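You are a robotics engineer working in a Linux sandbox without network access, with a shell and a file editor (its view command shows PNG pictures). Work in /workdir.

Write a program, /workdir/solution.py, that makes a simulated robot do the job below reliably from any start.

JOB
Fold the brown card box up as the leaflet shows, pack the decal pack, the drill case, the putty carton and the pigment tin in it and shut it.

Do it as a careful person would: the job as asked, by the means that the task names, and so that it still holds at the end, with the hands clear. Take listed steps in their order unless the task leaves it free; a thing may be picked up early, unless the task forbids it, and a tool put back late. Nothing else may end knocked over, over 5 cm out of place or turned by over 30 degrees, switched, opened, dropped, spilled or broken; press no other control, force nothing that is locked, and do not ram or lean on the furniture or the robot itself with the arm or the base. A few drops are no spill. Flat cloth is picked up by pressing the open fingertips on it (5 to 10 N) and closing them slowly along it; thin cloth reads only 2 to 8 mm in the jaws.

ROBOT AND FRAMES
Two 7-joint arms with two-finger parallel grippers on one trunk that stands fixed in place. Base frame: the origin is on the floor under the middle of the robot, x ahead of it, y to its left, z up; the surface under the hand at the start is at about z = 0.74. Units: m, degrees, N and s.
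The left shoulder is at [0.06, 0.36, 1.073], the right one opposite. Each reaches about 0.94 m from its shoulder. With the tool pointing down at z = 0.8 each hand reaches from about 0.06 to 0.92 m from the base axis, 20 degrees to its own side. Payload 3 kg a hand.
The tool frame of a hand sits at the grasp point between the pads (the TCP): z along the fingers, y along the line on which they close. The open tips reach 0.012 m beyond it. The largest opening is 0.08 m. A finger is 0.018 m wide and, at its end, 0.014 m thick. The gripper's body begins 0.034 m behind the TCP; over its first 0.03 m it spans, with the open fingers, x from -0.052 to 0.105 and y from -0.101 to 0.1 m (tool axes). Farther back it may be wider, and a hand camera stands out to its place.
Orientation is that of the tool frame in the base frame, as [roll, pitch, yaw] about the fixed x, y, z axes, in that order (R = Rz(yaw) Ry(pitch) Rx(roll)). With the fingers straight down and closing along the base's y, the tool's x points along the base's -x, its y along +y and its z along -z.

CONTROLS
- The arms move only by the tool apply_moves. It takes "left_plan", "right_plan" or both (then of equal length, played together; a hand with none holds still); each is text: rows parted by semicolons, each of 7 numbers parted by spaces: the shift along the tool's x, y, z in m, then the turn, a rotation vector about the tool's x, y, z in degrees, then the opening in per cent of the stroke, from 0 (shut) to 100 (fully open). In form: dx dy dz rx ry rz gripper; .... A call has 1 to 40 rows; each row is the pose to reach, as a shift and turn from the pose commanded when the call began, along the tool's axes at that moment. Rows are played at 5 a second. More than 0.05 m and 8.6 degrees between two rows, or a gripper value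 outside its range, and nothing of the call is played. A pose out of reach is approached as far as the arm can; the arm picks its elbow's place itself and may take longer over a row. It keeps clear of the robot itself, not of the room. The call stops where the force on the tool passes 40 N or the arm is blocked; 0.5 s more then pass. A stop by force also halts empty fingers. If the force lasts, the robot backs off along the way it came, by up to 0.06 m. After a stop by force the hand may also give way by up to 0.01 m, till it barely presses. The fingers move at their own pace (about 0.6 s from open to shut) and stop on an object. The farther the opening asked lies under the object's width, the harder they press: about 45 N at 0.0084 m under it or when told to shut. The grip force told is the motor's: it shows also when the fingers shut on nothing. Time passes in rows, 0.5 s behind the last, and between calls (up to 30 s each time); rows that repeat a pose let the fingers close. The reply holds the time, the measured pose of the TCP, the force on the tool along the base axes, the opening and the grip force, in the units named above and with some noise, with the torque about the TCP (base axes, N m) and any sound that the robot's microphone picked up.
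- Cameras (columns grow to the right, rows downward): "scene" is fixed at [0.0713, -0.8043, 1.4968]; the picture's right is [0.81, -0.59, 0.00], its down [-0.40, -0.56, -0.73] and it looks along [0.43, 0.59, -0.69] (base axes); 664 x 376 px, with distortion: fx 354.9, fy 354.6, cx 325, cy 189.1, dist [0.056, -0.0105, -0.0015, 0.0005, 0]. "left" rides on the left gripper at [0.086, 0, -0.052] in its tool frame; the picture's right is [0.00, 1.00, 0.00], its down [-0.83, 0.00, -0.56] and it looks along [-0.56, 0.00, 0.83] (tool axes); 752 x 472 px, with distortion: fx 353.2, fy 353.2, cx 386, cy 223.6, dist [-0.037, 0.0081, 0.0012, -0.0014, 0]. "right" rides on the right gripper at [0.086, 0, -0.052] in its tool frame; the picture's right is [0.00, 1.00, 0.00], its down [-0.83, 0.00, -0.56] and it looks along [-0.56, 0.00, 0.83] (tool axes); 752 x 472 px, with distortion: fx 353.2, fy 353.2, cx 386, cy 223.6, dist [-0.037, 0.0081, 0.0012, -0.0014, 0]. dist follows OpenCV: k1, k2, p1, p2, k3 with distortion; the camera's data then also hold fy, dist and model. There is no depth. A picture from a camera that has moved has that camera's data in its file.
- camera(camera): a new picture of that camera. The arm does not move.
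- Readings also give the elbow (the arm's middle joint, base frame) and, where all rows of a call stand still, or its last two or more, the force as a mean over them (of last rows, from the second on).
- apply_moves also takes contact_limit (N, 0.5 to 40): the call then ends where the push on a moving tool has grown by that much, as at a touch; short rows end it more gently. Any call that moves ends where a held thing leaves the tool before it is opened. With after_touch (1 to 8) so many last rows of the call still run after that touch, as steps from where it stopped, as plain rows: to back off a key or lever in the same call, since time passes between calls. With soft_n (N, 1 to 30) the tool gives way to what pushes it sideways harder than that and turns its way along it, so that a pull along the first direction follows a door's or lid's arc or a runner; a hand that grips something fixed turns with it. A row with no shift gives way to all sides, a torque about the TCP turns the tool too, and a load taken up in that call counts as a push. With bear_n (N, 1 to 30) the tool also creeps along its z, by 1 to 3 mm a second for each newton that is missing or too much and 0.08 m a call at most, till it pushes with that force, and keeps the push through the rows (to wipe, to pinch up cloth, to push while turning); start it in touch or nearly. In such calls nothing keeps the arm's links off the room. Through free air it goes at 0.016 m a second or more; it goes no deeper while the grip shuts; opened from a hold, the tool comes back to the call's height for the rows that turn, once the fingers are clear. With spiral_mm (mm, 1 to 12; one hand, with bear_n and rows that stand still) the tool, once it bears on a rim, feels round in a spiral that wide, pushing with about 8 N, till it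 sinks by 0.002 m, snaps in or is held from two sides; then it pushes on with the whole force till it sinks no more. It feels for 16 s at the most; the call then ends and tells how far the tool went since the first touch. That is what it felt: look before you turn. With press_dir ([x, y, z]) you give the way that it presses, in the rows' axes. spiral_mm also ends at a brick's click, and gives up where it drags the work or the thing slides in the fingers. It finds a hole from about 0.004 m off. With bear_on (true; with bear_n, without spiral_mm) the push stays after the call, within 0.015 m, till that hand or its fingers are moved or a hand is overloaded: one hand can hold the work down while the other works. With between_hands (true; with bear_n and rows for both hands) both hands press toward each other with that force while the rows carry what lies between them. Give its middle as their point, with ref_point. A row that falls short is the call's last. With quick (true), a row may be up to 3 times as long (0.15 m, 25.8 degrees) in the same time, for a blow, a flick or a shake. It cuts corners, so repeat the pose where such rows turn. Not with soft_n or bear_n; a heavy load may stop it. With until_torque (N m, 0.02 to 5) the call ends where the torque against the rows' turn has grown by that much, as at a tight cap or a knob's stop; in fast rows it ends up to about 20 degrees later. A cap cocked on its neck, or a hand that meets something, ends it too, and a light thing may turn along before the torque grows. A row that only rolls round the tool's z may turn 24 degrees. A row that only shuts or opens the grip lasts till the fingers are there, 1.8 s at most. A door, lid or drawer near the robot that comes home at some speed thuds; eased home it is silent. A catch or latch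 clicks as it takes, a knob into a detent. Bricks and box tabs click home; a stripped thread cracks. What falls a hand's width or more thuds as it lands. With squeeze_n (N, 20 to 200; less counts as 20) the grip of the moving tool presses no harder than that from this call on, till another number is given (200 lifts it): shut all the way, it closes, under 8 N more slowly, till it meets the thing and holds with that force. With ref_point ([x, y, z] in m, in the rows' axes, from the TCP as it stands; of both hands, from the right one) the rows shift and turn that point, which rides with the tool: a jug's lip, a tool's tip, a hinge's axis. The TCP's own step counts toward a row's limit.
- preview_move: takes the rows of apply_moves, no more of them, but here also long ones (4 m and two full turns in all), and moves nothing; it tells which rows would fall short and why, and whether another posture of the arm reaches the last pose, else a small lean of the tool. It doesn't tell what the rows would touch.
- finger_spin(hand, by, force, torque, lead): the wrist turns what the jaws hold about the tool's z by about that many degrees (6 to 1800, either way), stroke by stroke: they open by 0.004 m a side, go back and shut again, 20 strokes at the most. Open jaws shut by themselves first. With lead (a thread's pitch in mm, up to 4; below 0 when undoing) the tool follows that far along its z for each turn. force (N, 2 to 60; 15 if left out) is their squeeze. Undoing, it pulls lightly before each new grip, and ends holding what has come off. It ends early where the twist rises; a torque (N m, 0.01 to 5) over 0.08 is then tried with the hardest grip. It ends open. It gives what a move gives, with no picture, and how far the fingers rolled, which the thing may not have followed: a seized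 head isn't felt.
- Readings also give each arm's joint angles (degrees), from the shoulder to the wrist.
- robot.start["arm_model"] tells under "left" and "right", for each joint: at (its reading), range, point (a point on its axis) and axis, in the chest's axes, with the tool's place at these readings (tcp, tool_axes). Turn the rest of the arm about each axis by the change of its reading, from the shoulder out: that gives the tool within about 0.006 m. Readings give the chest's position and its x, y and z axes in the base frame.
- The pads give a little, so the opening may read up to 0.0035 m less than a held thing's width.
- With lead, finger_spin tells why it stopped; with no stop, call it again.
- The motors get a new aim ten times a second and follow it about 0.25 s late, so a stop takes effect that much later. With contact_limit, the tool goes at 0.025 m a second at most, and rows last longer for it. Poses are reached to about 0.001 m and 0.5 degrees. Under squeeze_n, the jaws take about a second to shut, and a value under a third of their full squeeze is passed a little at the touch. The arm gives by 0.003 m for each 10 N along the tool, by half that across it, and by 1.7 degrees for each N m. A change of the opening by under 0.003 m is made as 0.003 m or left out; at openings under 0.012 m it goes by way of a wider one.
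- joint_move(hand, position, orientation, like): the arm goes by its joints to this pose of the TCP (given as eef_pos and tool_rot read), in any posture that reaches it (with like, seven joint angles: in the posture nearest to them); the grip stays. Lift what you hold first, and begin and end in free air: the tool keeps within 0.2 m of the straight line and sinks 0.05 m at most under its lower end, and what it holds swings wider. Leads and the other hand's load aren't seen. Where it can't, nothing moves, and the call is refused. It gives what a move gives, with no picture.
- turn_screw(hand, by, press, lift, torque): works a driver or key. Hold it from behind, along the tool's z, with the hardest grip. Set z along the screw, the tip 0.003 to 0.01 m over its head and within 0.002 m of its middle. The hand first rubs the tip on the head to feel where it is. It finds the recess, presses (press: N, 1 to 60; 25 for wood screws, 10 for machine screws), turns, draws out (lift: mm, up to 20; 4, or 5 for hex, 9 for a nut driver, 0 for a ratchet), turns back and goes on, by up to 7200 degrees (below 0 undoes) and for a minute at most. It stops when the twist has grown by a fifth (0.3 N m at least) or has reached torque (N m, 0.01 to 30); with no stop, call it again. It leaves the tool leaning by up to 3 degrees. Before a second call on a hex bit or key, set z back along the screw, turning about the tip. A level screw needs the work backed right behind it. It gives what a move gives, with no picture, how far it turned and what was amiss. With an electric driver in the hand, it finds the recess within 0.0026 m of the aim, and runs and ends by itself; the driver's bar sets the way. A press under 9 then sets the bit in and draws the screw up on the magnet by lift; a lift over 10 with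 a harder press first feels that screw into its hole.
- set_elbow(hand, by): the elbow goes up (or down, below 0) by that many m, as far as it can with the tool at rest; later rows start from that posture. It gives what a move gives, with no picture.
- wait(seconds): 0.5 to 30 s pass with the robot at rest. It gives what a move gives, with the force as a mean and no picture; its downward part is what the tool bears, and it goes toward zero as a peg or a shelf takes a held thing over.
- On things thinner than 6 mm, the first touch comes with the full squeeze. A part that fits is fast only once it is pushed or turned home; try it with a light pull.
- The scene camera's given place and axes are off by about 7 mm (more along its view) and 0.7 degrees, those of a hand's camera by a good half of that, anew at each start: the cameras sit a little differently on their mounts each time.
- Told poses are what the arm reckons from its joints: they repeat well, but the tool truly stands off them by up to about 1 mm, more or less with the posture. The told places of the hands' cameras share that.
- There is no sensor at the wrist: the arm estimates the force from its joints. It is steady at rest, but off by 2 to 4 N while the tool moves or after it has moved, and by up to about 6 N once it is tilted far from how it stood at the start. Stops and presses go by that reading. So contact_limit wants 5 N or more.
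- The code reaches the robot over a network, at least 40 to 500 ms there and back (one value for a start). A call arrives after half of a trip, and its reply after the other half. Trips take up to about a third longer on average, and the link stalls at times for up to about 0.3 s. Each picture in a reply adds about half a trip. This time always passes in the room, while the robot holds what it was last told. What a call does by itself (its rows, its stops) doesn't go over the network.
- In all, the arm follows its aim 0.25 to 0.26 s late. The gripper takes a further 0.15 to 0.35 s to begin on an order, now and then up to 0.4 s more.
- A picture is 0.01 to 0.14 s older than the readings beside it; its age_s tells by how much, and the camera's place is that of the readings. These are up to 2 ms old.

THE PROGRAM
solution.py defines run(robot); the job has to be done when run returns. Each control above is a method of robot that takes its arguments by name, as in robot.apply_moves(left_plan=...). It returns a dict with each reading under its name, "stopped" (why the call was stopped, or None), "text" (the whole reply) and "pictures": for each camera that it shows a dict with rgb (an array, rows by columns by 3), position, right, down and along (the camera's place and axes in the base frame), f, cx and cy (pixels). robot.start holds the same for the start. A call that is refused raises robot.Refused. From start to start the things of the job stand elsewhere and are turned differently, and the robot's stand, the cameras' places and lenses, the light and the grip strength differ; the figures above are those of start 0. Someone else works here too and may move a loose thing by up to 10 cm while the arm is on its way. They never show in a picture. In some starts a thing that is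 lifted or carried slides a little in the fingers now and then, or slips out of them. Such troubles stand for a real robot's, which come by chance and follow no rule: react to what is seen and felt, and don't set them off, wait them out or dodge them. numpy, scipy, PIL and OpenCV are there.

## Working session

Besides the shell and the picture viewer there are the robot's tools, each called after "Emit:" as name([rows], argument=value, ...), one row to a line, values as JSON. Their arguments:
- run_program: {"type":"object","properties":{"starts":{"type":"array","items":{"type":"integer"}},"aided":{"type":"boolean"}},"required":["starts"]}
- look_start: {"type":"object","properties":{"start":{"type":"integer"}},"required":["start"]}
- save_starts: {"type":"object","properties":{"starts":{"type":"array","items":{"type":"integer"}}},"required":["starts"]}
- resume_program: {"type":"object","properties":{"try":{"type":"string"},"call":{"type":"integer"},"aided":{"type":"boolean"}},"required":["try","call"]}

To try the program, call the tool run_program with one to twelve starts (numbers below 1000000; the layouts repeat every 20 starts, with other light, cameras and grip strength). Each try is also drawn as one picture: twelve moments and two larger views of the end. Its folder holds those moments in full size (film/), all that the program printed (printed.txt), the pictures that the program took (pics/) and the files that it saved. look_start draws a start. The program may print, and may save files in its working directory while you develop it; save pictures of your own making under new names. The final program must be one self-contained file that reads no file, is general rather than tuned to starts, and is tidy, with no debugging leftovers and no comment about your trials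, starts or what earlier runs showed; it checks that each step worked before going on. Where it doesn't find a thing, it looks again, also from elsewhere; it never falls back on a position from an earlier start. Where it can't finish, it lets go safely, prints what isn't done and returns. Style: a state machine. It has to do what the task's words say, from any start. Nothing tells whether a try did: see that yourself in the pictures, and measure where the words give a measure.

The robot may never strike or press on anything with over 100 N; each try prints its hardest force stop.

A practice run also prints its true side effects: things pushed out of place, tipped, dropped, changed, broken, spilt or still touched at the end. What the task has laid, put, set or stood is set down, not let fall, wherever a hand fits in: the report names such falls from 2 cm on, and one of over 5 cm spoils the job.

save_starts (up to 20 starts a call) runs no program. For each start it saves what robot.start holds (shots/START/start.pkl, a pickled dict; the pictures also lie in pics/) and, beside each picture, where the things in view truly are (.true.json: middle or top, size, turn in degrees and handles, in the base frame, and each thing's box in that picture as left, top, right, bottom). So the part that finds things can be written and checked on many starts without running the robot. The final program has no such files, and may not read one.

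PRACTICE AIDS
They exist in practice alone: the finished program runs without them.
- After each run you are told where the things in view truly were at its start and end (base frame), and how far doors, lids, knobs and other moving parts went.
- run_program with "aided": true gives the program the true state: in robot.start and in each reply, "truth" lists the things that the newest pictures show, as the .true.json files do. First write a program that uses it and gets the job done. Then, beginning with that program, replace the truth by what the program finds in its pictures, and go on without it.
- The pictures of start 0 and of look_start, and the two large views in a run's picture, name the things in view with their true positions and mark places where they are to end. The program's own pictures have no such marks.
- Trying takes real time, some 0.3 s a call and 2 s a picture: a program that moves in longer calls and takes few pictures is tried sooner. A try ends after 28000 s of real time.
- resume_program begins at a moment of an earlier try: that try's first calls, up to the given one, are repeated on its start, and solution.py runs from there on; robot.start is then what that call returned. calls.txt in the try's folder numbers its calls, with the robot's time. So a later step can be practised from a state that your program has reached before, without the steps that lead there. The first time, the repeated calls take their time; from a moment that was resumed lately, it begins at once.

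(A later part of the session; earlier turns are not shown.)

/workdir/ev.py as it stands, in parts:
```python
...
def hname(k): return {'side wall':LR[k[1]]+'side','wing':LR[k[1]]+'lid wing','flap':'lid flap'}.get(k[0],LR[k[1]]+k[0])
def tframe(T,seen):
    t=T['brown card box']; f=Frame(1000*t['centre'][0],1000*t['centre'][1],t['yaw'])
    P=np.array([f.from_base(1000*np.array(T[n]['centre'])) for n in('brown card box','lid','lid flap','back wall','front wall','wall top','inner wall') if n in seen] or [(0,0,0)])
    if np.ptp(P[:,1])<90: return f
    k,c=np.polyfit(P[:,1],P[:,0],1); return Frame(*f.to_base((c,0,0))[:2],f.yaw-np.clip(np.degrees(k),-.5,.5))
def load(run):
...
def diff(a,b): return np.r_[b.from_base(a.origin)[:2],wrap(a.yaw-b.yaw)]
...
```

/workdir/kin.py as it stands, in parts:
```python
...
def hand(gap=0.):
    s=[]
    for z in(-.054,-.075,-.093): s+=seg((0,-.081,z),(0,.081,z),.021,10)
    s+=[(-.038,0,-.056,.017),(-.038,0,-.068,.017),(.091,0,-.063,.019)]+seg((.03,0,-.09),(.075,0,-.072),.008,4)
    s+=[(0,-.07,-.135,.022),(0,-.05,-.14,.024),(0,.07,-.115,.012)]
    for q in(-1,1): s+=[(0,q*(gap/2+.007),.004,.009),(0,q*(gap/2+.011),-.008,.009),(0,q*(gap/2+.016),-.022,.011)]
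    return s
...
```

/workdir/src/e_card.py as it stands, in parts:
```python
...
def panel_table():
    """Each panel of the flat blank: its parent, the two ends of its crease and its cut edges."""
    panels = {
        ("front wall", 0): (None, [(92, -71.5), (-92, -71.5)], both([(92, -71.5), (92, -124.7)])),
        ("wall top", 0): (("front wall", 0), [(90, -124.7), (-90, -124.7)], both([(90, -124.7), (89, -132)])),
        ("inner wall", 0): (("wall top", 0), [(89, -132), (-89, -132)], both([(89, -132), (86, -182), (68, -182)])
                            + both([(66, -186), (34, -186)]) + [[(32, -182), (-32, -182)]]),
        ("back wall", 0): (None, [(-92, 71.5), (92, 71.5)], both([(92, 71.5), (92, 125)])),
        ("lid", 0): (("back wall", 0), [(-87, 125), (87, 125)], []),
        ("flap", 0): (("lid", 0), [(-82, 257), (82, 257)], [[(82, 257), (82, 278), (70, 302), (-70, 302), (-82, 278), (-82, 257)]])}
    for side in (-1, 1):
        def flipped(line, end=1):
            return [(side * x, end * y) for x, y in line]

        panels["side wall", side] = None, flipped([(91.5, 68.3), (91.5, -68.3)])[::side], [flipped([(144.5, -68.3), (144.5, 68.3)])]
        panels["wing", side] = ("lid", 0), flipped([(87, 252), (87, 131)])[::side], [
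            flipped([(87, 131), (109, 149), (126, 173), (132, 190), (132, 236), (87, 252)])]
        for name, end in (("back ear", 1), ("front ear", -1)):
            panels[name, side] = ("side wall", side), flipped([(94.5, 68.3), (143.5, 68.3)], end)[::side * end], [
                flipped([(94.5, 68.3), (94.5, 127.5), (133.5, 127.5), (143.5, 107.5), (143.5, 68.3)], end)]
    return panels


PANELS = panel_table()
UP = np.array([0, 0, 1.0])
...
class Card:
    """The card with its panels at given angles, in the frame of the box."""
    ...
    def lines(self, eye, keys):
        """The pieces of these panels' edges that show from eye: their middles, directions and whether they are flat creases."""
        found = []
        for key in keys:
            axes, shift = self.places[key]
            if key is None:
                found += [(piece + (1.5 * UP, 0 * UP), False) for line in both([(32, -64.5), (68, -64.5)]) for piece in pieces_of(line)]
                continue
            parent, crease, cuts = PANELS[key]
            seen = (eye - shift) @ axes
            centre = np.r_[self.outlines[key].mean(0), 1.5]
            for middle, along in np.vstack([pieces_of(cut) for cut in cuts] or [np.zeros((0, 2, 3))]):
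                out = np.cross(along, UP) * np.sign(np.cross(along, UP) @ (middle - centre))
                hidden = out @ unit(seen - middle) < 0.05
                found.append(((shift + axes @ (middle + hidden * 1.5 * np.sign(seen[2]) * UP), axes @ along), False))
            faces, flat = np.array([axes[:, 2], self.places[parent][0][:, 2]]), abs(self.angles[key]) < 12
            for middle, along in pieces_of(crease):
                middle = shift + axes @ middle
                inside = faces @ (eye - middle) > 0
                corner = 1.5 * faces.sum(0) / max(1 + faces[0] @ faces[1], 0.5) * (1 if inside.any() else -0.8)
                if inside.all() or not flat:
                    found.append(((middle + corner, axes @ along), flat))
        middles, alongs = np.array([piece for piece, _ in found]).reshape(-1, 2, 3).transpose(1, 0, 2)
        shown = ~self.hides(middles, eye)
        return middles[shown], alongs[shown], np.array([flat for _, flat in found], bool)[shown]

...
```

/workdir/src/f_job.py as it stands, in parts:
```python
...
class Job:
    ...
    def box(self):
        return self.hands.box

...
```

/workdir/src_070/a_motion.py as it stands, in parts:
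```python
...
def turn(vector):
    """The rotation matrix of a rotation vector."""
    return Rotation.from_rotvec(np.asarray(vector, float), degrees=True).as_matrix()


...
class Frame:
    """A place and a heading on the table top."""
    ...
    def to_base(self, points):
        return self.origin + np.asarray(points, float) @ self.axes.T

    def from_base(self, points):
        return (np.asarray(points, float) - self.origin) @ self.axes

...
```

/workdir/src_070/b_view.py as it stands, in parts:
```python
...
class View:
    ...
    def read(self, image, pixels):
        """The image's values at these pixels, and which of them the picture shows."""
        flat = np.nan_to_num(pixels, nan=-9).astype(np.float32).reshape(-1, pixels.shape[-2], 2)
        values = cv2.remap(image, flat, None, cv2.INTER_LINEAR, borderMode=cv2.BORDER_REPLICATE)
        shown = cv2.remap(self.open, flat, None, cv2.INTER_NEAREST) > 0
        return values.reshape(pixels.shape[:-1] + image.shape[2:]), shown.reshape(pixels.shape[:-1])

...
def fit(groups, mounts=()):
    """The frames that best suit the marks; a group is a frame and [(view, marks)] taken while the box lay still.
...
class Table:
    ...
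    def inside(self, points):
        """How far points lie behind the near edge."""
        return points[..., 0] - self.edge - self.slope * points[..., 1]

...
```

View /workdir/v/a.png

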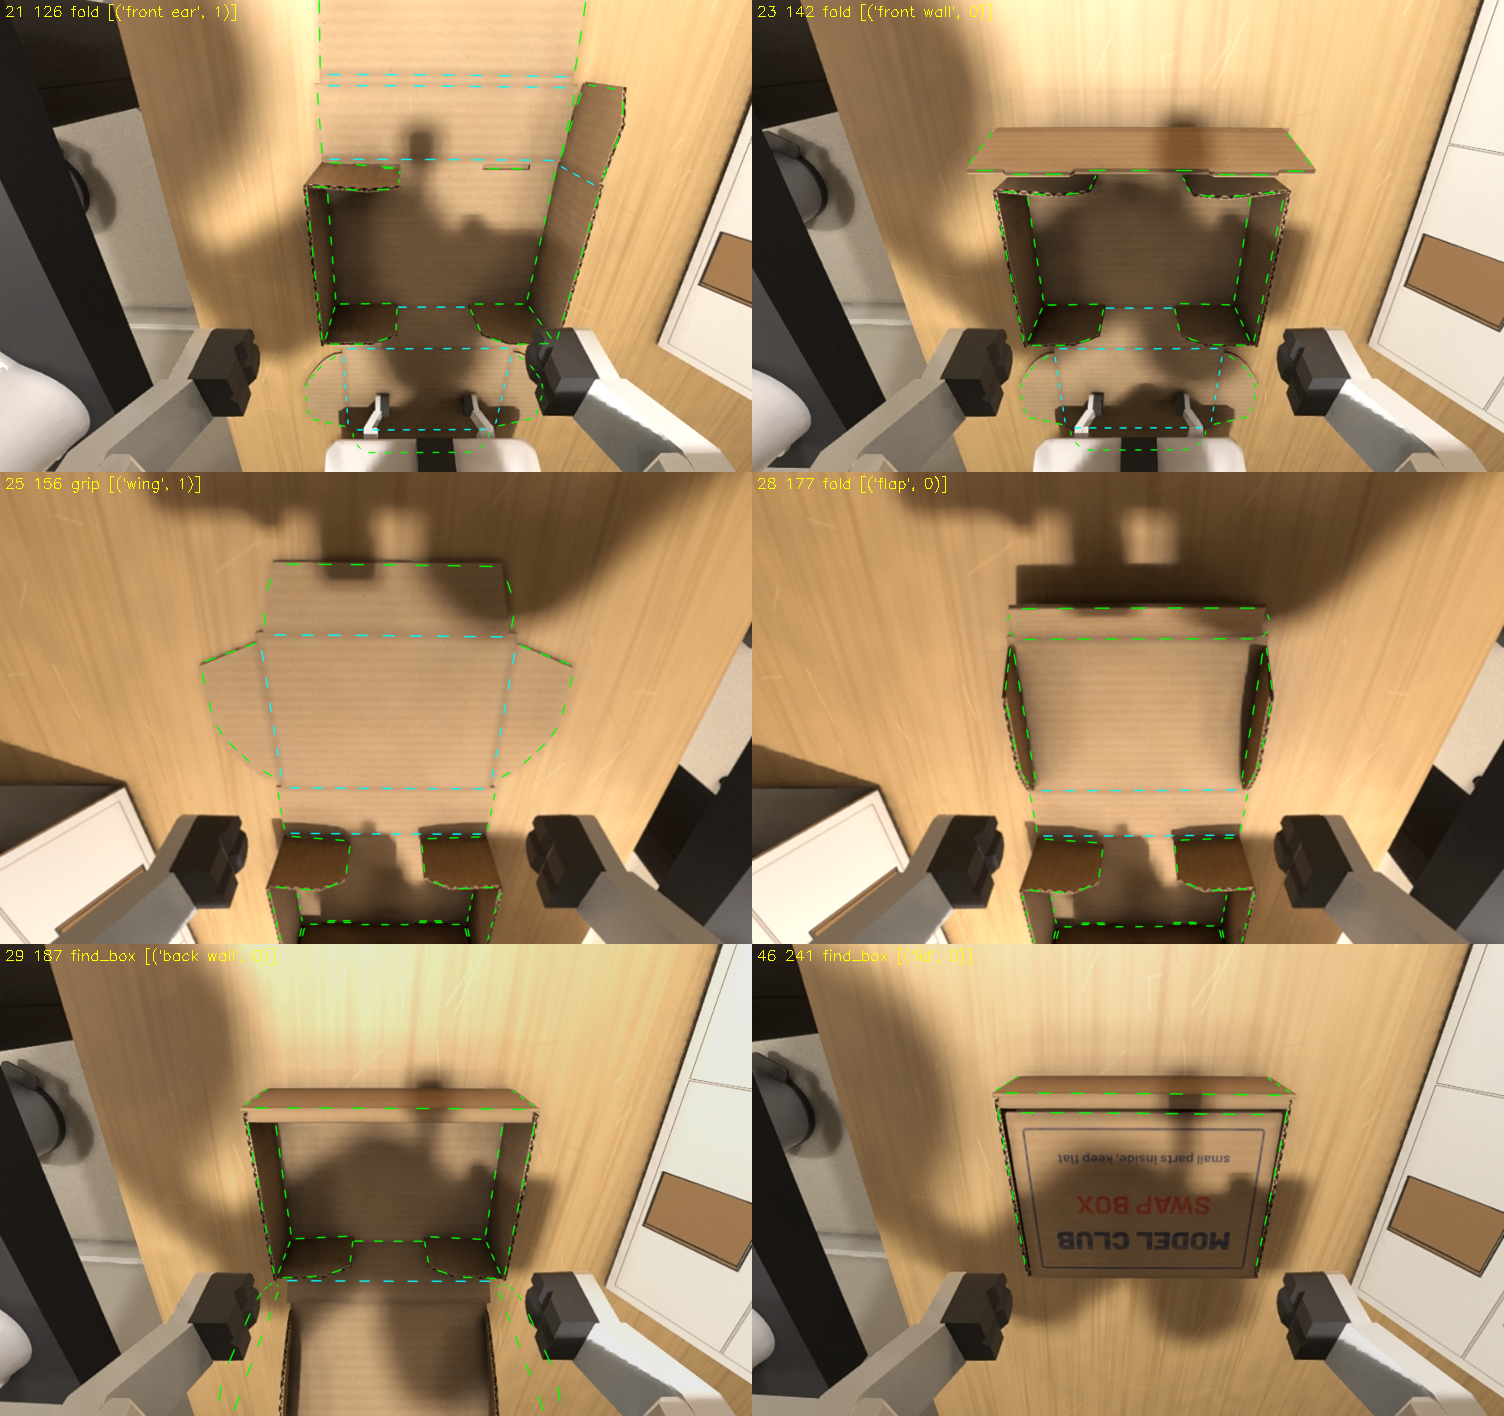

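```bash
cd /workdir && python - <<'E'
p='src/e_card.py'; s=open(p).read()
s=s.replace("(1 if inside.any() else -0.8)","(1 if inside.all() else -0.8)").replace("(82, 278), (70, 302), (-70, 302), (-82, 278)","(81, 282), (71, 303.5), (-71, 303.5), (-81, 282)").replace("(109, 149), (126, 173)","(110, 148), (126, 171)")
s+='''

def profiles(view, box, middles, alongs, flat, reach):
    """How much each piece looks like an edge or a crease at offsets across it, in steps of half a mm.

    Gives which pieces the picture shows, and for those their pixels, the pixel step of 1 mm across them and the evidence.
    """
    first, last = (view.pixels(box.to_base(middles + k * alongs)) for k in (-7, 7))
    pixels, run = view.pixels(box.to_base(middles)), last - first
    length = np.linalg.norm(run, axis=1, keepdims=True) + 1e-9
    size = np.linalg.norm(box.to_base(middles) - view.eye, axis=1, keepdims=True) / view.picture["f"]
    across = run[:, ::-1] * (1, -1) / length / size
    offsets = np.arange(-reach - 8, reach + 8.1, 0.5)
    spots = pixels[:, None, None] + run[:, None, None] * np.linspace(-0.55, 0.55, 11)[:, None, None] + across[:, None, None] * offsets[:, None]
    shade, shown = view.read(view.shade, spots)
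    shade, shown = shade.mean(1), shown.all(1)
    good = shown[:, len(offsets) // 2] & (length * size > 4)[:, 0]
    step = 2.4 * (gaussian_filter1d(shade, 2.4, order=1) - gaussian_filter1d(shade, 7, order=1))
    edge = np.hypot(1.3 * step, 9 * gaussian_filter1d(shade, 3, order=2))
    edge = gaussian_filter1d(edge / (edge + 0.025), 1.5)
    dark = 36 * gaussian_filter1d(shade, 6, order=2)
    evidence = np.where(flat[:, None], 0.4 * dark / (np.abs(dark) + 0.015), edge - gaussian_filter1d(edge, 12))
    return good, pixels[good], across[good], (evidence * shown)[good, 16:-16]


def vote(views, box, card, keys, reach, swing):
    """The frame within reach and swing of box at which these panels' edges show best, and their mean evidence there."""
    shifts = np.linspace(-reach, reach, 21)
    moves = np.array(list(product(shifts, shifts, np.linspace(-swing, swing, 11))))
    pivot = np.vstack([card.lines(box.from_base(view.eye), keys)[0] for view in views] + [[0, 0, 0]]).mean(0)
    span, score, count = int(reach + 3 * swing + 3), np.zeros(len(moves)), 0
    for view in views:
        middles, alongs, flat = card.lines(box.from_base(view.eye), keys)
        good, pixels, across, evidence = profiles(view, box, middles, alongs, flat, span)
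        steps = (1, 0, 0), (0, 1, 0), np.radians(np.cross(UP, middles[good] - pivot))
        slopes = np.array([((view.pixels(box.to_base(middles[good] + step)) - pixels) * across).sum(1) for step in steps])
        places = np.rint(2 * (span + moves @ np.nan_to_num(slopes / (across ** 2).sum(1)))).astype(int)
        score += evidence[np.arange(len(evidence)), np.clip(places, 0, 4 * span)].sum(1)
        count += len(evidence)
    x, y, yaw = moves[score.argmax()]
    return Frame(*box.to_base(pivot + (x, y, 0) - turn((0, 0, yaw)) @ pivot)[:2], box.yaw + yaw), score.max() / max(count, 20)


def edge_marks(view, box, card, keys, reach=3):
    """The marks for fit() of the edges that show within reach of where the card has them."""
    middles, alongs, flat = card.lines(box.from_base(view.eye), keys)
    good, pixels, across, evidence = profiles(view, box, middles, alongs, flat, reach)
    peak = np.clip(evidence.argmax(1), 1, 4 * reach - 1)
    before, top, after = (evidence[np.arange(len(peak)), peak + k] for k in (-1, 0, 1))
    off = peak / 2 - reach + 0.25 * (after - before) / np.maximum(2 * top - before - after, 1e-9)
    found = (top > 0.05) & (top >= before) & (top >= after)
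    return middles[good][found], (pixels + across * off[:, None])[found], (across / (across ** 2).sum(1, keepdims=True))[found]


def hinge_scan(views, box, angles, key, trials):
    """The evidence for each of these angles of a panel, from its own edges and those of the panels that hang on it."""
    family, scores = [key] + [other for other in PANELS if key in ancestors(other)], []
    for angle in trials:
        card = Card(angles | {key: angle})
        scores.append(sum(profiles(view, box, *card.lines(box.from_base(view.eye), family), 1)[3].max(1).sum() for view in views))
    return np.array(scores)


def ancestors(key):
    parent = PANELS[key][0]
    return [parent] + ancestors(parent) if parent else []
'''
open(p,'w').write(s)
E
cat > t20.py <<'E'
from ev import *
rng=np.random.default_rng(0)
for run in sys.argv[1:]:
    vs=load(run); o=[]
    for w in vs[4:]:
        if w.true is None or 'brown card box' not in w.seen: continue
        if w.told[0][2]>1100: continue
        t0=time.time(); ang=dict(w.angles); keys=[None]+[k for k in PANELS if hname(k) in w.T]
        if ang['back wall',0]>10: keys=[k for k in keys if not k or ('back wall',0) not in [k]+ancestors(k)]
        card=Card(ang); b=Frame(w.true.x+rng.uniform(-12,12),w.true.y+rng.uniform(-12,12),w.true.yaw+rng.uniform(-4,4))
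        b,s=vote([w],b,card,keys,22,6); b,s=vote([w],b,card,keys,4,1.5); d1=diff(b,w.true)
        m=edge_marks(w,b,card,keys); b=fit([(b,[(w,m)])])[0][0]
        o.append('%d%s %.2f n%d %s'%(w.i,w.hand[0],s,len(m[0]),str(diff(b,w.true)).replace('  ',' ')))
    print(run,'%.2fs'%(time.time()-t0),' | '.join(o))
E
python t20.py 070_start33 070_start21
```

```text
070_start33 0.04s 4l 0.17 n132 [-1. -0.3 0.2] | 5r 0.16 n102 [-0.8 -0.2 0.1] | 6r 0.17 n106 [-0.4 -0.1 0. ] | 7r 0.16 n108 [-0.6 -0.7 0. ] | 8r 0.17 n109 [-0.6 -0.7 -0.1] | 9r 0.17 n109 [-0.2 0.6 0. ] | 10r 0.14 n110 [-0.2 -0.2 0.4] | 11l 0.17 n143 [-0.7 -0.6 0.1] | 12r 0.16 n111 [-1.3 0.1 0. ] | 13r 0.16 n111 [-1.2 -0.1 0.1] | 14r 0.16 n111 [-1.2 -0.  0.1] | 15r 0.17 n110 [-1.8 0.1 -0.3] | 16r 0.17 n112 [-0.3 -0.1 -0.4] | 17r 0.16 n98 [-0.6 -0.2 -0.1] | 18l 0.18 n136 [-0.6 -0.1 0.2] | 19r 0.18 n129 [-0.9 -0.2 -0.1] | 20l 0.18 n137 [-0.8 -0.4 0. ] | 21l 0.17 n129 [-0.2 -0.7 0.1] | 22l 0.17 n131 [-0.3 0.1 0.3] | 23l 0.18 n121 [-1.  0.5 -0.2] | 24l 0.18 n119 [-0.5 -0.2 0.1] | 25r 0.19 n101 [-0.4 0.  0.3] | 26r 0.18 n98 [ 0. -0.5 0.3] | 27r 0.17 n100 [-0.3 -0.5 0.1] | 28r 0.16 n90 [ 0.2 -1.3 -0.3] | 29l 0.20 n81 [-0.8 -0.1 -0.1] | 30r 0.18 n24 [-17.9 24.1 -1.9] | 33l 0.16 n28 [0.8 0.2 0.9] | 34l 0.15 n41 [-2.4 -1.6 -0.7] | 35l 0.16 n46 [-0.9 -1.5 -0.2] | 36l 0.13 n27 [ 3.  2. -2.6] | 37l 0.13 n53 [ 1.1 -2.  0.4] | 38l 0.15 n60 [ 0.2 -1.9 0. ] | 39l 0.07 n5 [-1.3 -1.9 -2.2] | 40l 0.20 n41 [-1.8 -0.9 -0.3] | 41l 0.20 n40 [-1.9 -0.3 -0.1] | 42l 0.17 n21 [-6.6 5.5 4. ] | 43l 0.12 n42 [-2.9 -2.5 0.7] | 44l 0.15 n46 [-2.2 -2.4 0.3] | 45l 0.17 n73 [-0.9 -0.4 -0.1] | 46l 0.15 n45 [2.2 0.3 0.5] | 47r 0.15 n23 [ -1.7 -11.2  1.6]Traceback (most recent call last):
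  File "/workdir/t20.py", line 11, in <module>
    b,s=vote([w],b,card,keys,22,6); b,s=vote([w],b,card,keys,4,1.5); d1=diff(b,w.true)
        ~~~~^^^^^^^^^^^^^^^^^^^^^^
  File "<string>", line 123, in vote
  File "<string>", line 104, in profiles
  File "<string>", line 40, in read
cv2.error: OpenCV(4.12.0) /io/opencv/modules/imgproc/src/imgwarp.cpp:1703: error: (-215:Assertion failed) !_map1.empty() in function 'remap'
```

```bash
cd /workdir; ls; wc -l src/*.py e25.py; cat mk.sh; cat lg.sh
```

```text
cloud.pkl
e1.py
e10.py
e11.py
e12.py
e13.py
e14.py
e15.py
e16.py
e17.py
e2.py
e20.py
e21.py
e22.py
e23.py
e24.py
e25.py
e26.py
e3.py
e4.py
e5.py
e6.py
e7.py
e8.py
e9.py
ev.py
g1.py
g2.py
kin.py
layouts.pkl
lg.sh
lib.py
map.py
mk.sh
mock.py
off.py
old_c_fold.py
pair.py
pics
runs
sheet.py
shots
solution.py
src
src_066
src_070
start0
t1.py
t10.py
t11.py
t12.py
t13.py
t14.py
t15.py
t2.py
t20.py
t3.py
t4.py
t5.py
t6.py
t7.py
t8.py
t9.py
v
vis.py
  193 src/a_motion.py
  194 src/b_view.py
  343 src/c_fold.py
   97 src/d_plan.py
   68 src/dev.py
  155 src/e_card.py
  267 src/f_job.py
   79 e25.py
 1396 total
#!/bin/sh
cat src/[a-f]_*.py src/dev.py $1 > solution.py
#!/bin/sh
# lg.sh RUN START [tail]
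grep -v ^fit runs/$1_start$2/log.txt | sed 's/ (the readings are from.*//; s/the force on the tool passed its limit at//' | cut -c1-200 | tail -${3:-200}
```

```bash
cd /workdir; cat src/a_motion.py src/b_view.py
```

```text
import re
from collections import Counter
from itertools import product

import cv2
import numpy as np
from scipy.ndimage import distance_transform_edt, gaussian_filter1d, map_coordinates
from scipy.spatial.transform import Rotation
from scipy.stats import theilslopes

HANDS = ("left", "right")
OTHER = {"left": "right", "right": "left"}
SHOULDERS = {"left": np.array([60, 360]), "right": np.array([60, -360])}
TABLE = 740.0                   # all lengths are in mm, all angles in degrees


class Trouble(Exception):
    """A step did not work."""


def unit(v):
    v = np.asarray(v, float)
    return v / np.linalg.norm(v)


def cos(a):
    return np.cos(np.radians(a))


def sin(a):
    return np.sin(np.radians(a))


def turn(vector):
    """The rotation matrix of a rotation vector."""
    return Rotation.from_rotvec(np.asarray(vector, float), degrees=True).as_matrix()


def turn_of(matrix):
    return Rotation.from_matrix(matrix).as_rotvec(degrees=True)


def wrap(angle, period=360.0):
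    return (angle + period / 2) % period - period / 2


class Way:
    """A pose of the TCP to pass, with the opening, the length of the rows to it and a pause."""

    def __init__(self, point, axes, gap=None, step=45.0, rest=0):
        self.point, self.axes, self.gap, self.step, self.rest = point, axes, gap, step, rest


class Frame:
    """A place and a heading on the table top."""

    def __init__(self, x, y, yaw):
        self.x, self.y, self.yaw = x, y, yaw
        self.origin = np.array([x, y, TABLE])
        self.axes = turn((0, 0, yaw))

    def to_base(self, points):
        return self.origin + np.asarray(points, float) @ self.axes.T

    def from_base(self, points):
        return (np.asarray(points, float) - self.origin) @ self.axes

    def way(self, point, camera, lean=(0, 0), off=(0, 0), **how):
        """The way that brings a spot of the fingertips' plane to a point of this frame.

        camera: the side that the hand's camera is on; lean: how far the hand leans toward x and y;
        off: the spot, from the middle between the tips.
        """
        x = unit((camera[0], camera[1], 0))
        z = np.array([0, 0, -1.0])
        tilt = turn((-lean[1], lean[0], 0))
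        tcp = np.asarray(point, float) + tilt @ (-off[0], -off[1], 12)
        return Way(self.to_base(tcp), self.axes @ tilt @ np.stack([x, np.cross(z, x), z], 1), **how)


class Arms:
    """Turns ways into rows and keeps track of the poses commanded."""

    def __init__(self, robot):
        self.robot = robot
        self.reading = robot.start
        self.aim = {hand: self.pose(hand) for hand in HANDS}
        self.asked = {hand: min(80.0, self.gap(hand)) for hand in HANDS}
        self.heard = ""

    def pose(self, hand):
        angles = self.reading[hand + "_tool_rot"]
        return (1000 * np.array(self.reading[hand + "_eef_pos"]),
                Rotation.from_euler("xyz", angles, degrees=True).as_matrix())

    def tip(self, hand):
        point, axes = self.pose(hand)
        return point + 12 * axes[:, 2]

    def gap(self, hand):
        return 1000 * self.reading[hand + "_finger_gap"]

    def force(self, hand):
        return np.array(self.reading[hand + "_ft_force"])

    def rows(self, hand, ways):
        point, axes = self.aim[hand]
        gap, rows = self.asked[hand], []
        for way in ways:
            gap = gap if way.gap is None else way.gap
            swing = turn_of(axes.T @ way.axes)
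            n = max(1, int(np.ceil(max(np.linalg.norm(way.point - point) / way.step,
                                       np.linalg.norm(swing) / 8.3) - 1e-6)))
            rows += [(point + (way.point - point) * k / n, axes @ turn(swing * k / n), gap)
                     for k in range(1, n + 1)]
            rows += rows[-1:] * way.rest
            point, axes = way.point, way.axes
        return rows

    def plan(self, hand, rows):
        point, axes = self.aim[hand]
        return ";".join("%.5f %.5f %.5f %.3f %.3f %.3f %.1f"
                        % (*(axes.T @ (p - point) / 1000), *turn_of(axes.T @ r), gap / 0.8)
                        for p, r, gap in rows)

    def move(self, left=(), right=(), carrying=False, roughly=False, **options):
        """Plays the ways of one hand or of both; raises Trouble where they are cut short.

        Card that slides out from between the fingers also ends a call; the rest is then played.
        roughly: a hand in free air that comes as near as its arm can is near enough.
        """
        rows = {hand: self.rows(hand, ways) for hand, ways in zip(HANDS, (left, right)) if ways}
        self.heard = ""
        while any(rows.values()):
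            count = min(40, max(map(len, rows.values())))
            part = {hand: (rows[hand] + (rows[hand][-1:] or [self.at(hand)]) * count)[:count] for hand in rows}
            self.reading = self.robot.apply_moves(
                **{hand + "_plan": self.plan(hand, part[hand]) for hand in part}, **options)
            self.heard += self.reading["text"]
            stop = self.reading["stopped"] or ("out of reach" in self.reading["text"] and "out of reach")
            if stop:
                row = re.search(r"row (\d+).*left the tool", stop)
                done = min(count, int(row.group(1))) if row else count
                rest = {hand: self.at(hand) for hand in HANDS} | {hand: part[hand][done - 1] for hand in part}
                self.asked = {hand: rest[hand][2] for hand in HANDS}
                self.settle(*(HANDS if self.reading["stopped"] else part))
                if roughly and not self.reading["stopped"]:
                    return
                if carrying or not row:
                    raise Trouble("a move ended early (%s)" % stop.split(";")[0])
                rows = {hand: self.rows(hand, [Way(*rest[hand], step=4)]) + rows.get(hand, [])[done:] for hand in HANDS}
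                continue
            for hand in part:
                self.aim[hand], self.asked[hand] = part[hand][-1][:2], part[hand][-1][2]
                rows[hand] = rows[hand][count:]

    def at(self, hand):
        return (*self.aim[hand], self.asked[hand])

    def settle(self, *hands):
        """Takes the measured poses of free hands as the commanded ones."""
        for hand in hands:
            self.aim[hand] = self.pose(hand)

    def shifted(self, hand, by, **how):
        point, axes = self.aim[hand]
        return Way(point + np.asarray(by, float), axes, **how)

    def giving(self, hand, point):
        """How far the aim has to lie past a point for each newton of a push straight down on it."""
        back = SHOULDERS[hand] - point[:2]
        return np.r_[0.4 * unit(back), -1] * (0.27 + np.linalg.norm(back) / 2800)

    def untwist(self, hand):
        """Takes an elbow that has wandered toward the other arm back, the hand being high and in free air."""
        (point, axes), outward = self.pose(hand), 1 if hand == "left" else -1
        ahead = unit((point - 210 * axes[:, 2])[:2] - SHOULDERS[hand])
        elbow = 1000 * np.array(self.reading[hand + "_elbow"][:2]) - SHOULDERS[hand]
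        if outward * (ahead[1] * elbow[0] - ahead[0] * elbow[1]) < 45:
            return
        angles = self.reading[hand + "_joint angles"]
        heading = np.degrees(np.arctan2(-outward * ahead[1], ahead[0]))
        roll = wrap(heading - np.degrees(np.arctan2(outward * axes[1, 0], -axes[0, 0])) + 45) - 45
        try:
            self.reading = self.robot.joint_move(
                hand=hand, position=list(self.reading[hand + "_eef_pos"]), orientation=list(self.reading[hand + "_tool_rot"]),
                like=[float(angle) for angle in (heading, 15, 0, angles[3], 0, 40, roll)])
        except self.robot.Refused:
            return
        self.settle(hand)

    def wait(self, seconds):
        self.reading = self.robot.wait(seconds=seconds)

MOUNT_ERROR = np.array([3, 3, 5, 0.35, 0.35, 0.35])


class View:
    """A picture with the camera that took it. fix is the mount's error: a shift and a turn in the camera's axes."""

    def __init__(self, picture, hand, pose, gap, fixes):
        self.picture, self.hand, self.fixes = picture, hand, fixes
        self.rgb = picture["rgb"].astype(np.float32)
        self.shade = np.log(self.rgb.mean(2) + 6)
        self.told = 1000 * np.array(picture["position"]), np.stack([picture[k] for k in ("right", "down", "along")], 1)
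        self.open = np.ones(self.shade.shape, np.uint8)
        for side in (-1, 1):
            for near, far in ((((-10, 10), (-2, 16), (13, -10)), ()), (((-11, 11), (3, 26), (-10,)), ((-12, 12), (3, 32), (-34,)))):
                corners = [(x, side * (gap / 2 + y), z) for part in (near, far) if part for x, y, z in product(*part)]
                outline = self.pixels(pose[0] + np.array(corners) @ pose[1].T, np.zeros(6))
                cv2.fillConvexPoly(self.open, cv2.convexHull(np.int32(outline[np.isfinite(outline[:, 0])])), 0)
        self.open = cv2.erode(self.open, np.ones((25, 25), np.uint8), borderValue=1)

    @property
    def eye(self):
        return self.told[0] + self.told[1] @ self.fixes[self.hand][:3]

    def pixels(self, points, fix=None):
        fix = self.fixes[self.hand] if fix is None else fix
        p = ((points - self.told[0]) @ self.told[1] - fix[:3]) @ turn(fix[3:])
        depth = np.where(p[..., 2] > 1, p[..., 2], np.nan)
        a, b = p[..., 0] / depth, p[..., 1] / depth
        k1, k2, p1, p2, k3 = self.picture.get("dist", np.zeros(5))
        r = np.where(a * a + b * b < 3, a * a + b * b, np.nan)
        scale = 1 + r * (k1 + r * (k2 + r * k3))
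        return np.stack([self.picture["cx"] + self.picture["f"] * (a * scale + 2 * p1 * a * b + p2 * (r + 2 * a * a)),
                         self.picture["cy"] + self.picture.get("fy", self.picture["f"])
                         * (b * scale + 2 * p2 * a * b + p1 * (r + 2 * b * b))], -1)

    def read(self, image, pixels):
        """The image's values at these pixels, and which of them the picture shows."""
        flat = np.nan_to_num(pixels, nan=-9).astype(np.float32).reshape(-1, pixels.shape[-2], 2)
        values = cv2.remap(image, flat, None, cv2.INTER_LINEAR, borderMode=cv2.BORDER_REPLICATE)
        shown = cv2.remap(self.open, flat, None, cv2.INTER_NEAREST) > 0
        return values.reshape(pixels.shape[:-1] + image.shape[2:]), shown.reshape(pixels.shape[:-1])

    def plan(self, image, grid, height):
        """The image laid on a level plane, at the (x, y) of a grid."""
        return self.read(image, self.pixels(np.dstack([grid, np.full(grid.shape[:2], TABLE + height)])))

    def warmth(self):
        """How far each pixel's colour lies toward that of wood and card; grey is near zero."""
        red, _, blue = cv2.split(cv2.GaussianBlur(self.rgb, (0, 0), 1.2))
        return np.log((red + 4) / (blue + 4))


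def grid_of(xs, ys):
    return np.dstack(np.meshgrid(xs, ys, indexing="ij")).astype(float)


# The creases that show on the flat blank: the axis that each runs along, its place on the other one, its two ends.
CREASES = [(0, -71.5, -28, 28), (0, 71.5, -84, 84), (0, 125, -80, 80), (0, 257, -78, 78), (0, -124.8, -80, 80)] + [
    crease for side in (-1, 1) for crease in ((1, side * 91.5, -62, 62), (1, side * 87, 142, 246),
                                              (0, -68.3, side * 119 - 19, side * 119 + 19),
                                              (0, 68.3, side * 119 - 19, side * 119 + 19))]


def find_blank(views, around=(520, -170), reach=(440, 520), cell=2.5):
    """Searches the table for the blank's pattern of creases. Gives its frame and how well the pattern showed."""
    grid = grid_of(*(c + np.arange(-r, r + 1, cell) for c, r in zip(around, reach)))
    bends, weight = np.zeros((3,) + grid.shape[:2], np.float32), np.zeros(grid.shape[:2], np.float32)
    for view in views:
        shade, shown = view.plan(view.shade, grid, 3)
        shown = cv2.erode(np.uint8(shown & (view.plan(view.warmth(), grid, 3)[0] > 0.22)), np.ones((5, 5), np.uint8))
        shade = cv2.GaussianBlur(shade, (0, 0), 3.0 / cell)
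        for bend, (rows, columns) in zip(bends, ((2, 0), (1, 1), (0, 2))):
            bend += shown * cv2.Sobel(shade, cv2.CV_32F, columns, rows) / 4
        weight += shown
    bends /= np.maximum(weight, 1)
    best = (0, None)
    for yaw in np.arange(0, 180, 1.5):
        c, s = cos(yaw), sin(yaw)
        across = (s * s * bends[0] - 2 * s * c * bends[1] + c * c * bends[2],
                  c * c * bends[0] + 2 * s * c * bends[1] + s * s * bends[2])
        pieces = [np.clip(sum(moved(bend, np.array(way) * k) for k in range(-3, 4)) / 7 / 0.008, -1, 1)
                  for bend, way in zip(across, ((c, s), (-s, c)))]
        for flip in (1, -1):
            score = np.zeros_like(weight)
            for axis, place, first, last in CREASES:
                for along in np.arange(first + 9, last - 8, 18):
                    x, y = (along, place) if axis == 0 else (place, along)
                    add_moved(score, pieces[axis], flip * np.array([c * x - s * y, s * x + c * y]) / cell)
            spot = np.unravel_index(score.argmax(), score.shape)
            if score[spot] > best[0]:
                best = score[spot], Frame(*grid[spot], yaw + (0 if flip > 0 else 180))
    return best[1], best[0] / sum(len(np.arange(first + 9, last - 8, 18)) for _, _, first, last in CREASES)


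def moved(image, by):
    return cv2.warpAffine(image, np.float32([[1, 0, -by[1]], [0, 1, -by[0]]]), image.shape[::-1])


def add_moved(total, image, by):
    (i, j), (n, m) = np.int32(np.round(by)), image.shape
    total[max(0, -i):n - max(0, i), max(0, -j):m - max(0, j)] += image[max(0, i):n - max(0, -i), max(0, j):m - max(0, -j)]


def crease_marks(view, box, reach, creases=CREASES):
    """Finds the dark middle of each short piece of crease. Gives its places in the box, pixels and weighted normals."""
    middles, alongs = [], []
    for axis, place, first, last in creases:
        for along in np.linspace(first + 9, last - 9, max(1, int((last - first) / 18))):
            middles.append((along, place, 3) if axis == 0 else (place, along, 3))
            alongs.append((1 - axis, axis, 0))
    middles, alongs = np.array(middles, float), np.array(alongs, float)
    normals = alongs[:, [1, 0, 2]]
    offsets = np.arange(-reach - 10, reach + 10.1, 0.5)
    spots = (middles[:, None, None] + alongs[:, None, None] * np.linspace(-8, 8, 13)[:, None, None]
             + normals[:, None, None] * offsets[:, None])
    shade, shown = view.read(view.shade, view.pixels(box.to_base(spots)))
    darkness = gaussian_filter1d(shade.mean(1), 6, order=2)[:, 20:-20] * 36
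    peak = np.clip(darkness.argmax(1), 1, darkness.shape[1] - 2)
    before, top, after = (darkness[np.arange(len(peak)), peak + k] for k in (-1, 0, 1))
    good = shown.all((1, 2)) & (top > 0.007) & (top < 0.06) & (top > before) & (top > after)
    off = offsets[20 + peak] + 0.25 * (after - before) / np.maximum(2 * top - before - after, 1e-9)
    return marks(view, box, middles[good], alongs[good], normals[good], off[good])


def marks(view, box, middles, alongs, normals, offsets):
    """Edges seen offsets beside their middles, as (middles, pixels, normals in the picture in mm per pixel)."""
    seen = middles + normals * offsets[:, None]
    pixels = view.pixels(box.to_base(seen))
    run = view.pixels(box.to_base(seen + alongs)) - pixels
    run /= np.linalg.norm(run, axis=1, keepdims=True)
    size = np.linalg.norm(box.to_base(seen) - view.eye, axis=1, keepdims=True) / view.picture["f"]
    return middles, pixels, run[:, ::-1] * (1, -1) * size


def fit(groups, mounts=()):
    """The frames that best suit the marks; a group is a frame and [(view, marks)] taken while the box lay still.

    The errors of the cameras' mounts that are named are fitted along. Gives the frames and the last group's misses.
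    """
    fixes, count = groups[0][1][0][0].fixes, 3 * len(groups)

    def misses(values):
        trial = fixes | dict(zip(mounts, values[count:].reshape(-1, 6)))
        return [np.concatenate([((view.pixels(Frame(*pose).to_base(places), trial[view.hand]) - pixels) * normals).sum(1)
                                for view, (places, pixels, normals) in found])
                for pose, (_, found) in zip(values[:count].reshape(-1, 3), groups)]

    values = np.concatenate([(box.x, box.y, box.yaw) for box, _ in groups] + [fixes[hand] for hand in mounts])
    trust = np.r_[np.zeros(count), np.tile(MOUNT_ERROR, len(mounts)) ** -2.0]
    for tolerance in (8, 4, 2, 1, 1, 1):
        miss = np.nan_to_num(np.concatenate(misses(values)))
        slopes = np.nan_to_num(np.stack([(np.concatenate(misses(values + step)) - miss) / 0.01
                                         for step in 0.01 * np.eye(len(values))], 1))
        weighted = slopes.T / (1 + (miss / tolerance) ** 2)
        values = values - np.linalg.solve(weighted @ slopes + np.diag(trust + 1e-3), weighted @ miss + trust * values)
    fixes.update(zip(mounts, values[count:].reshape(-1, 6)))
    return [Frame(*pose) for pose in values[:count].reshape(-1, 3)], np.abs(misses(values)[-1])


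class Table:
    """What is known of the table top: its near edge and how far each spot is from anything that stands on it."""

    CORNER, CELL = np.array([120.0, -900.0]), 5.0

    def __init__(self, views, box):
        grid = grid_of(np.arange(self.CORNER[0], 1100, self.CELL), np.arange(self.CORNER[1], 600, self.CELL))
        card = box.to_base([(x, y, 3) for x in range(-80, 81, 20) for y in range(-160, 241, 20)])[None]
        bare, known = np.zeros(grid.shape[:2], bool), np.zeros(grid.shape[:2], bool)
        samples = [view.read(view.warmth(), view.pixels(card)) for view in views]
        for view in views:
            level = np.percentile(np.concatenate([values[shown] for other, (values, shown) in zip(views, samples)
                                                  if other.hand == view.hand] + [[0.5]]), 25)
            warm, shown = view.plan(view.warmth(), grid, 0)
            bare |= cv2.morphologyEx(np.uint8(shown & (warm > level - 0.11)), cv2.MORPH_OPEN, np.ones((5, 5))) > 0
            known |= shown
        columns = np.flatnonzero((np.abs(grid[0, :, 1] - box.y) < 420) & bare.any(0))
        self.slope, self.edge = theilslopes(grid[bare[:, columns].argmax(0), columns, 0], grid[0, columns, 1],
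                                            method="joint")[:2]
        taken = known & ~bare & (self.inside(grid) > 25)
        taken = cv2.morphologyEx(np.uint8(taken), cv2.MORPH_OPEN, np.ones((3, 3)))
        for outline in cv2.findContours(taken, cv2.RETR_EXTERNAL, cv2.CHAIN_APPROX_SIMPLE)[0]:
            hull = cv2.convexHull(outline)
            cv2.fillPoly(taken, [hull if cv2.contourArea(hull) < 1.4 * cv2.contourArea(outline) else outline], 1)
        taken = cv2.morphologyEx(taken, cv2.MORPH_CLOSE, cv2.getStructuringElement(cv2.MORPH_ELLIPSE, (21, 21)))
        self.room = self.CELL * (distance_transform_edt(1 - taken) - distance_transform_edt(taken))

    def inside(self, points):
        """How far points lie behind the near edge."""
        return points[..., 0] - self.edge - self.slope * points[..., 1]

    def clearance(self, points):
        cells = np.moveaxis((points[..., :2] - self.CORNER) / self.CELL, -1, 0)
        return map_coordinates(self.room, cells, order=1, mode="nearest")
```

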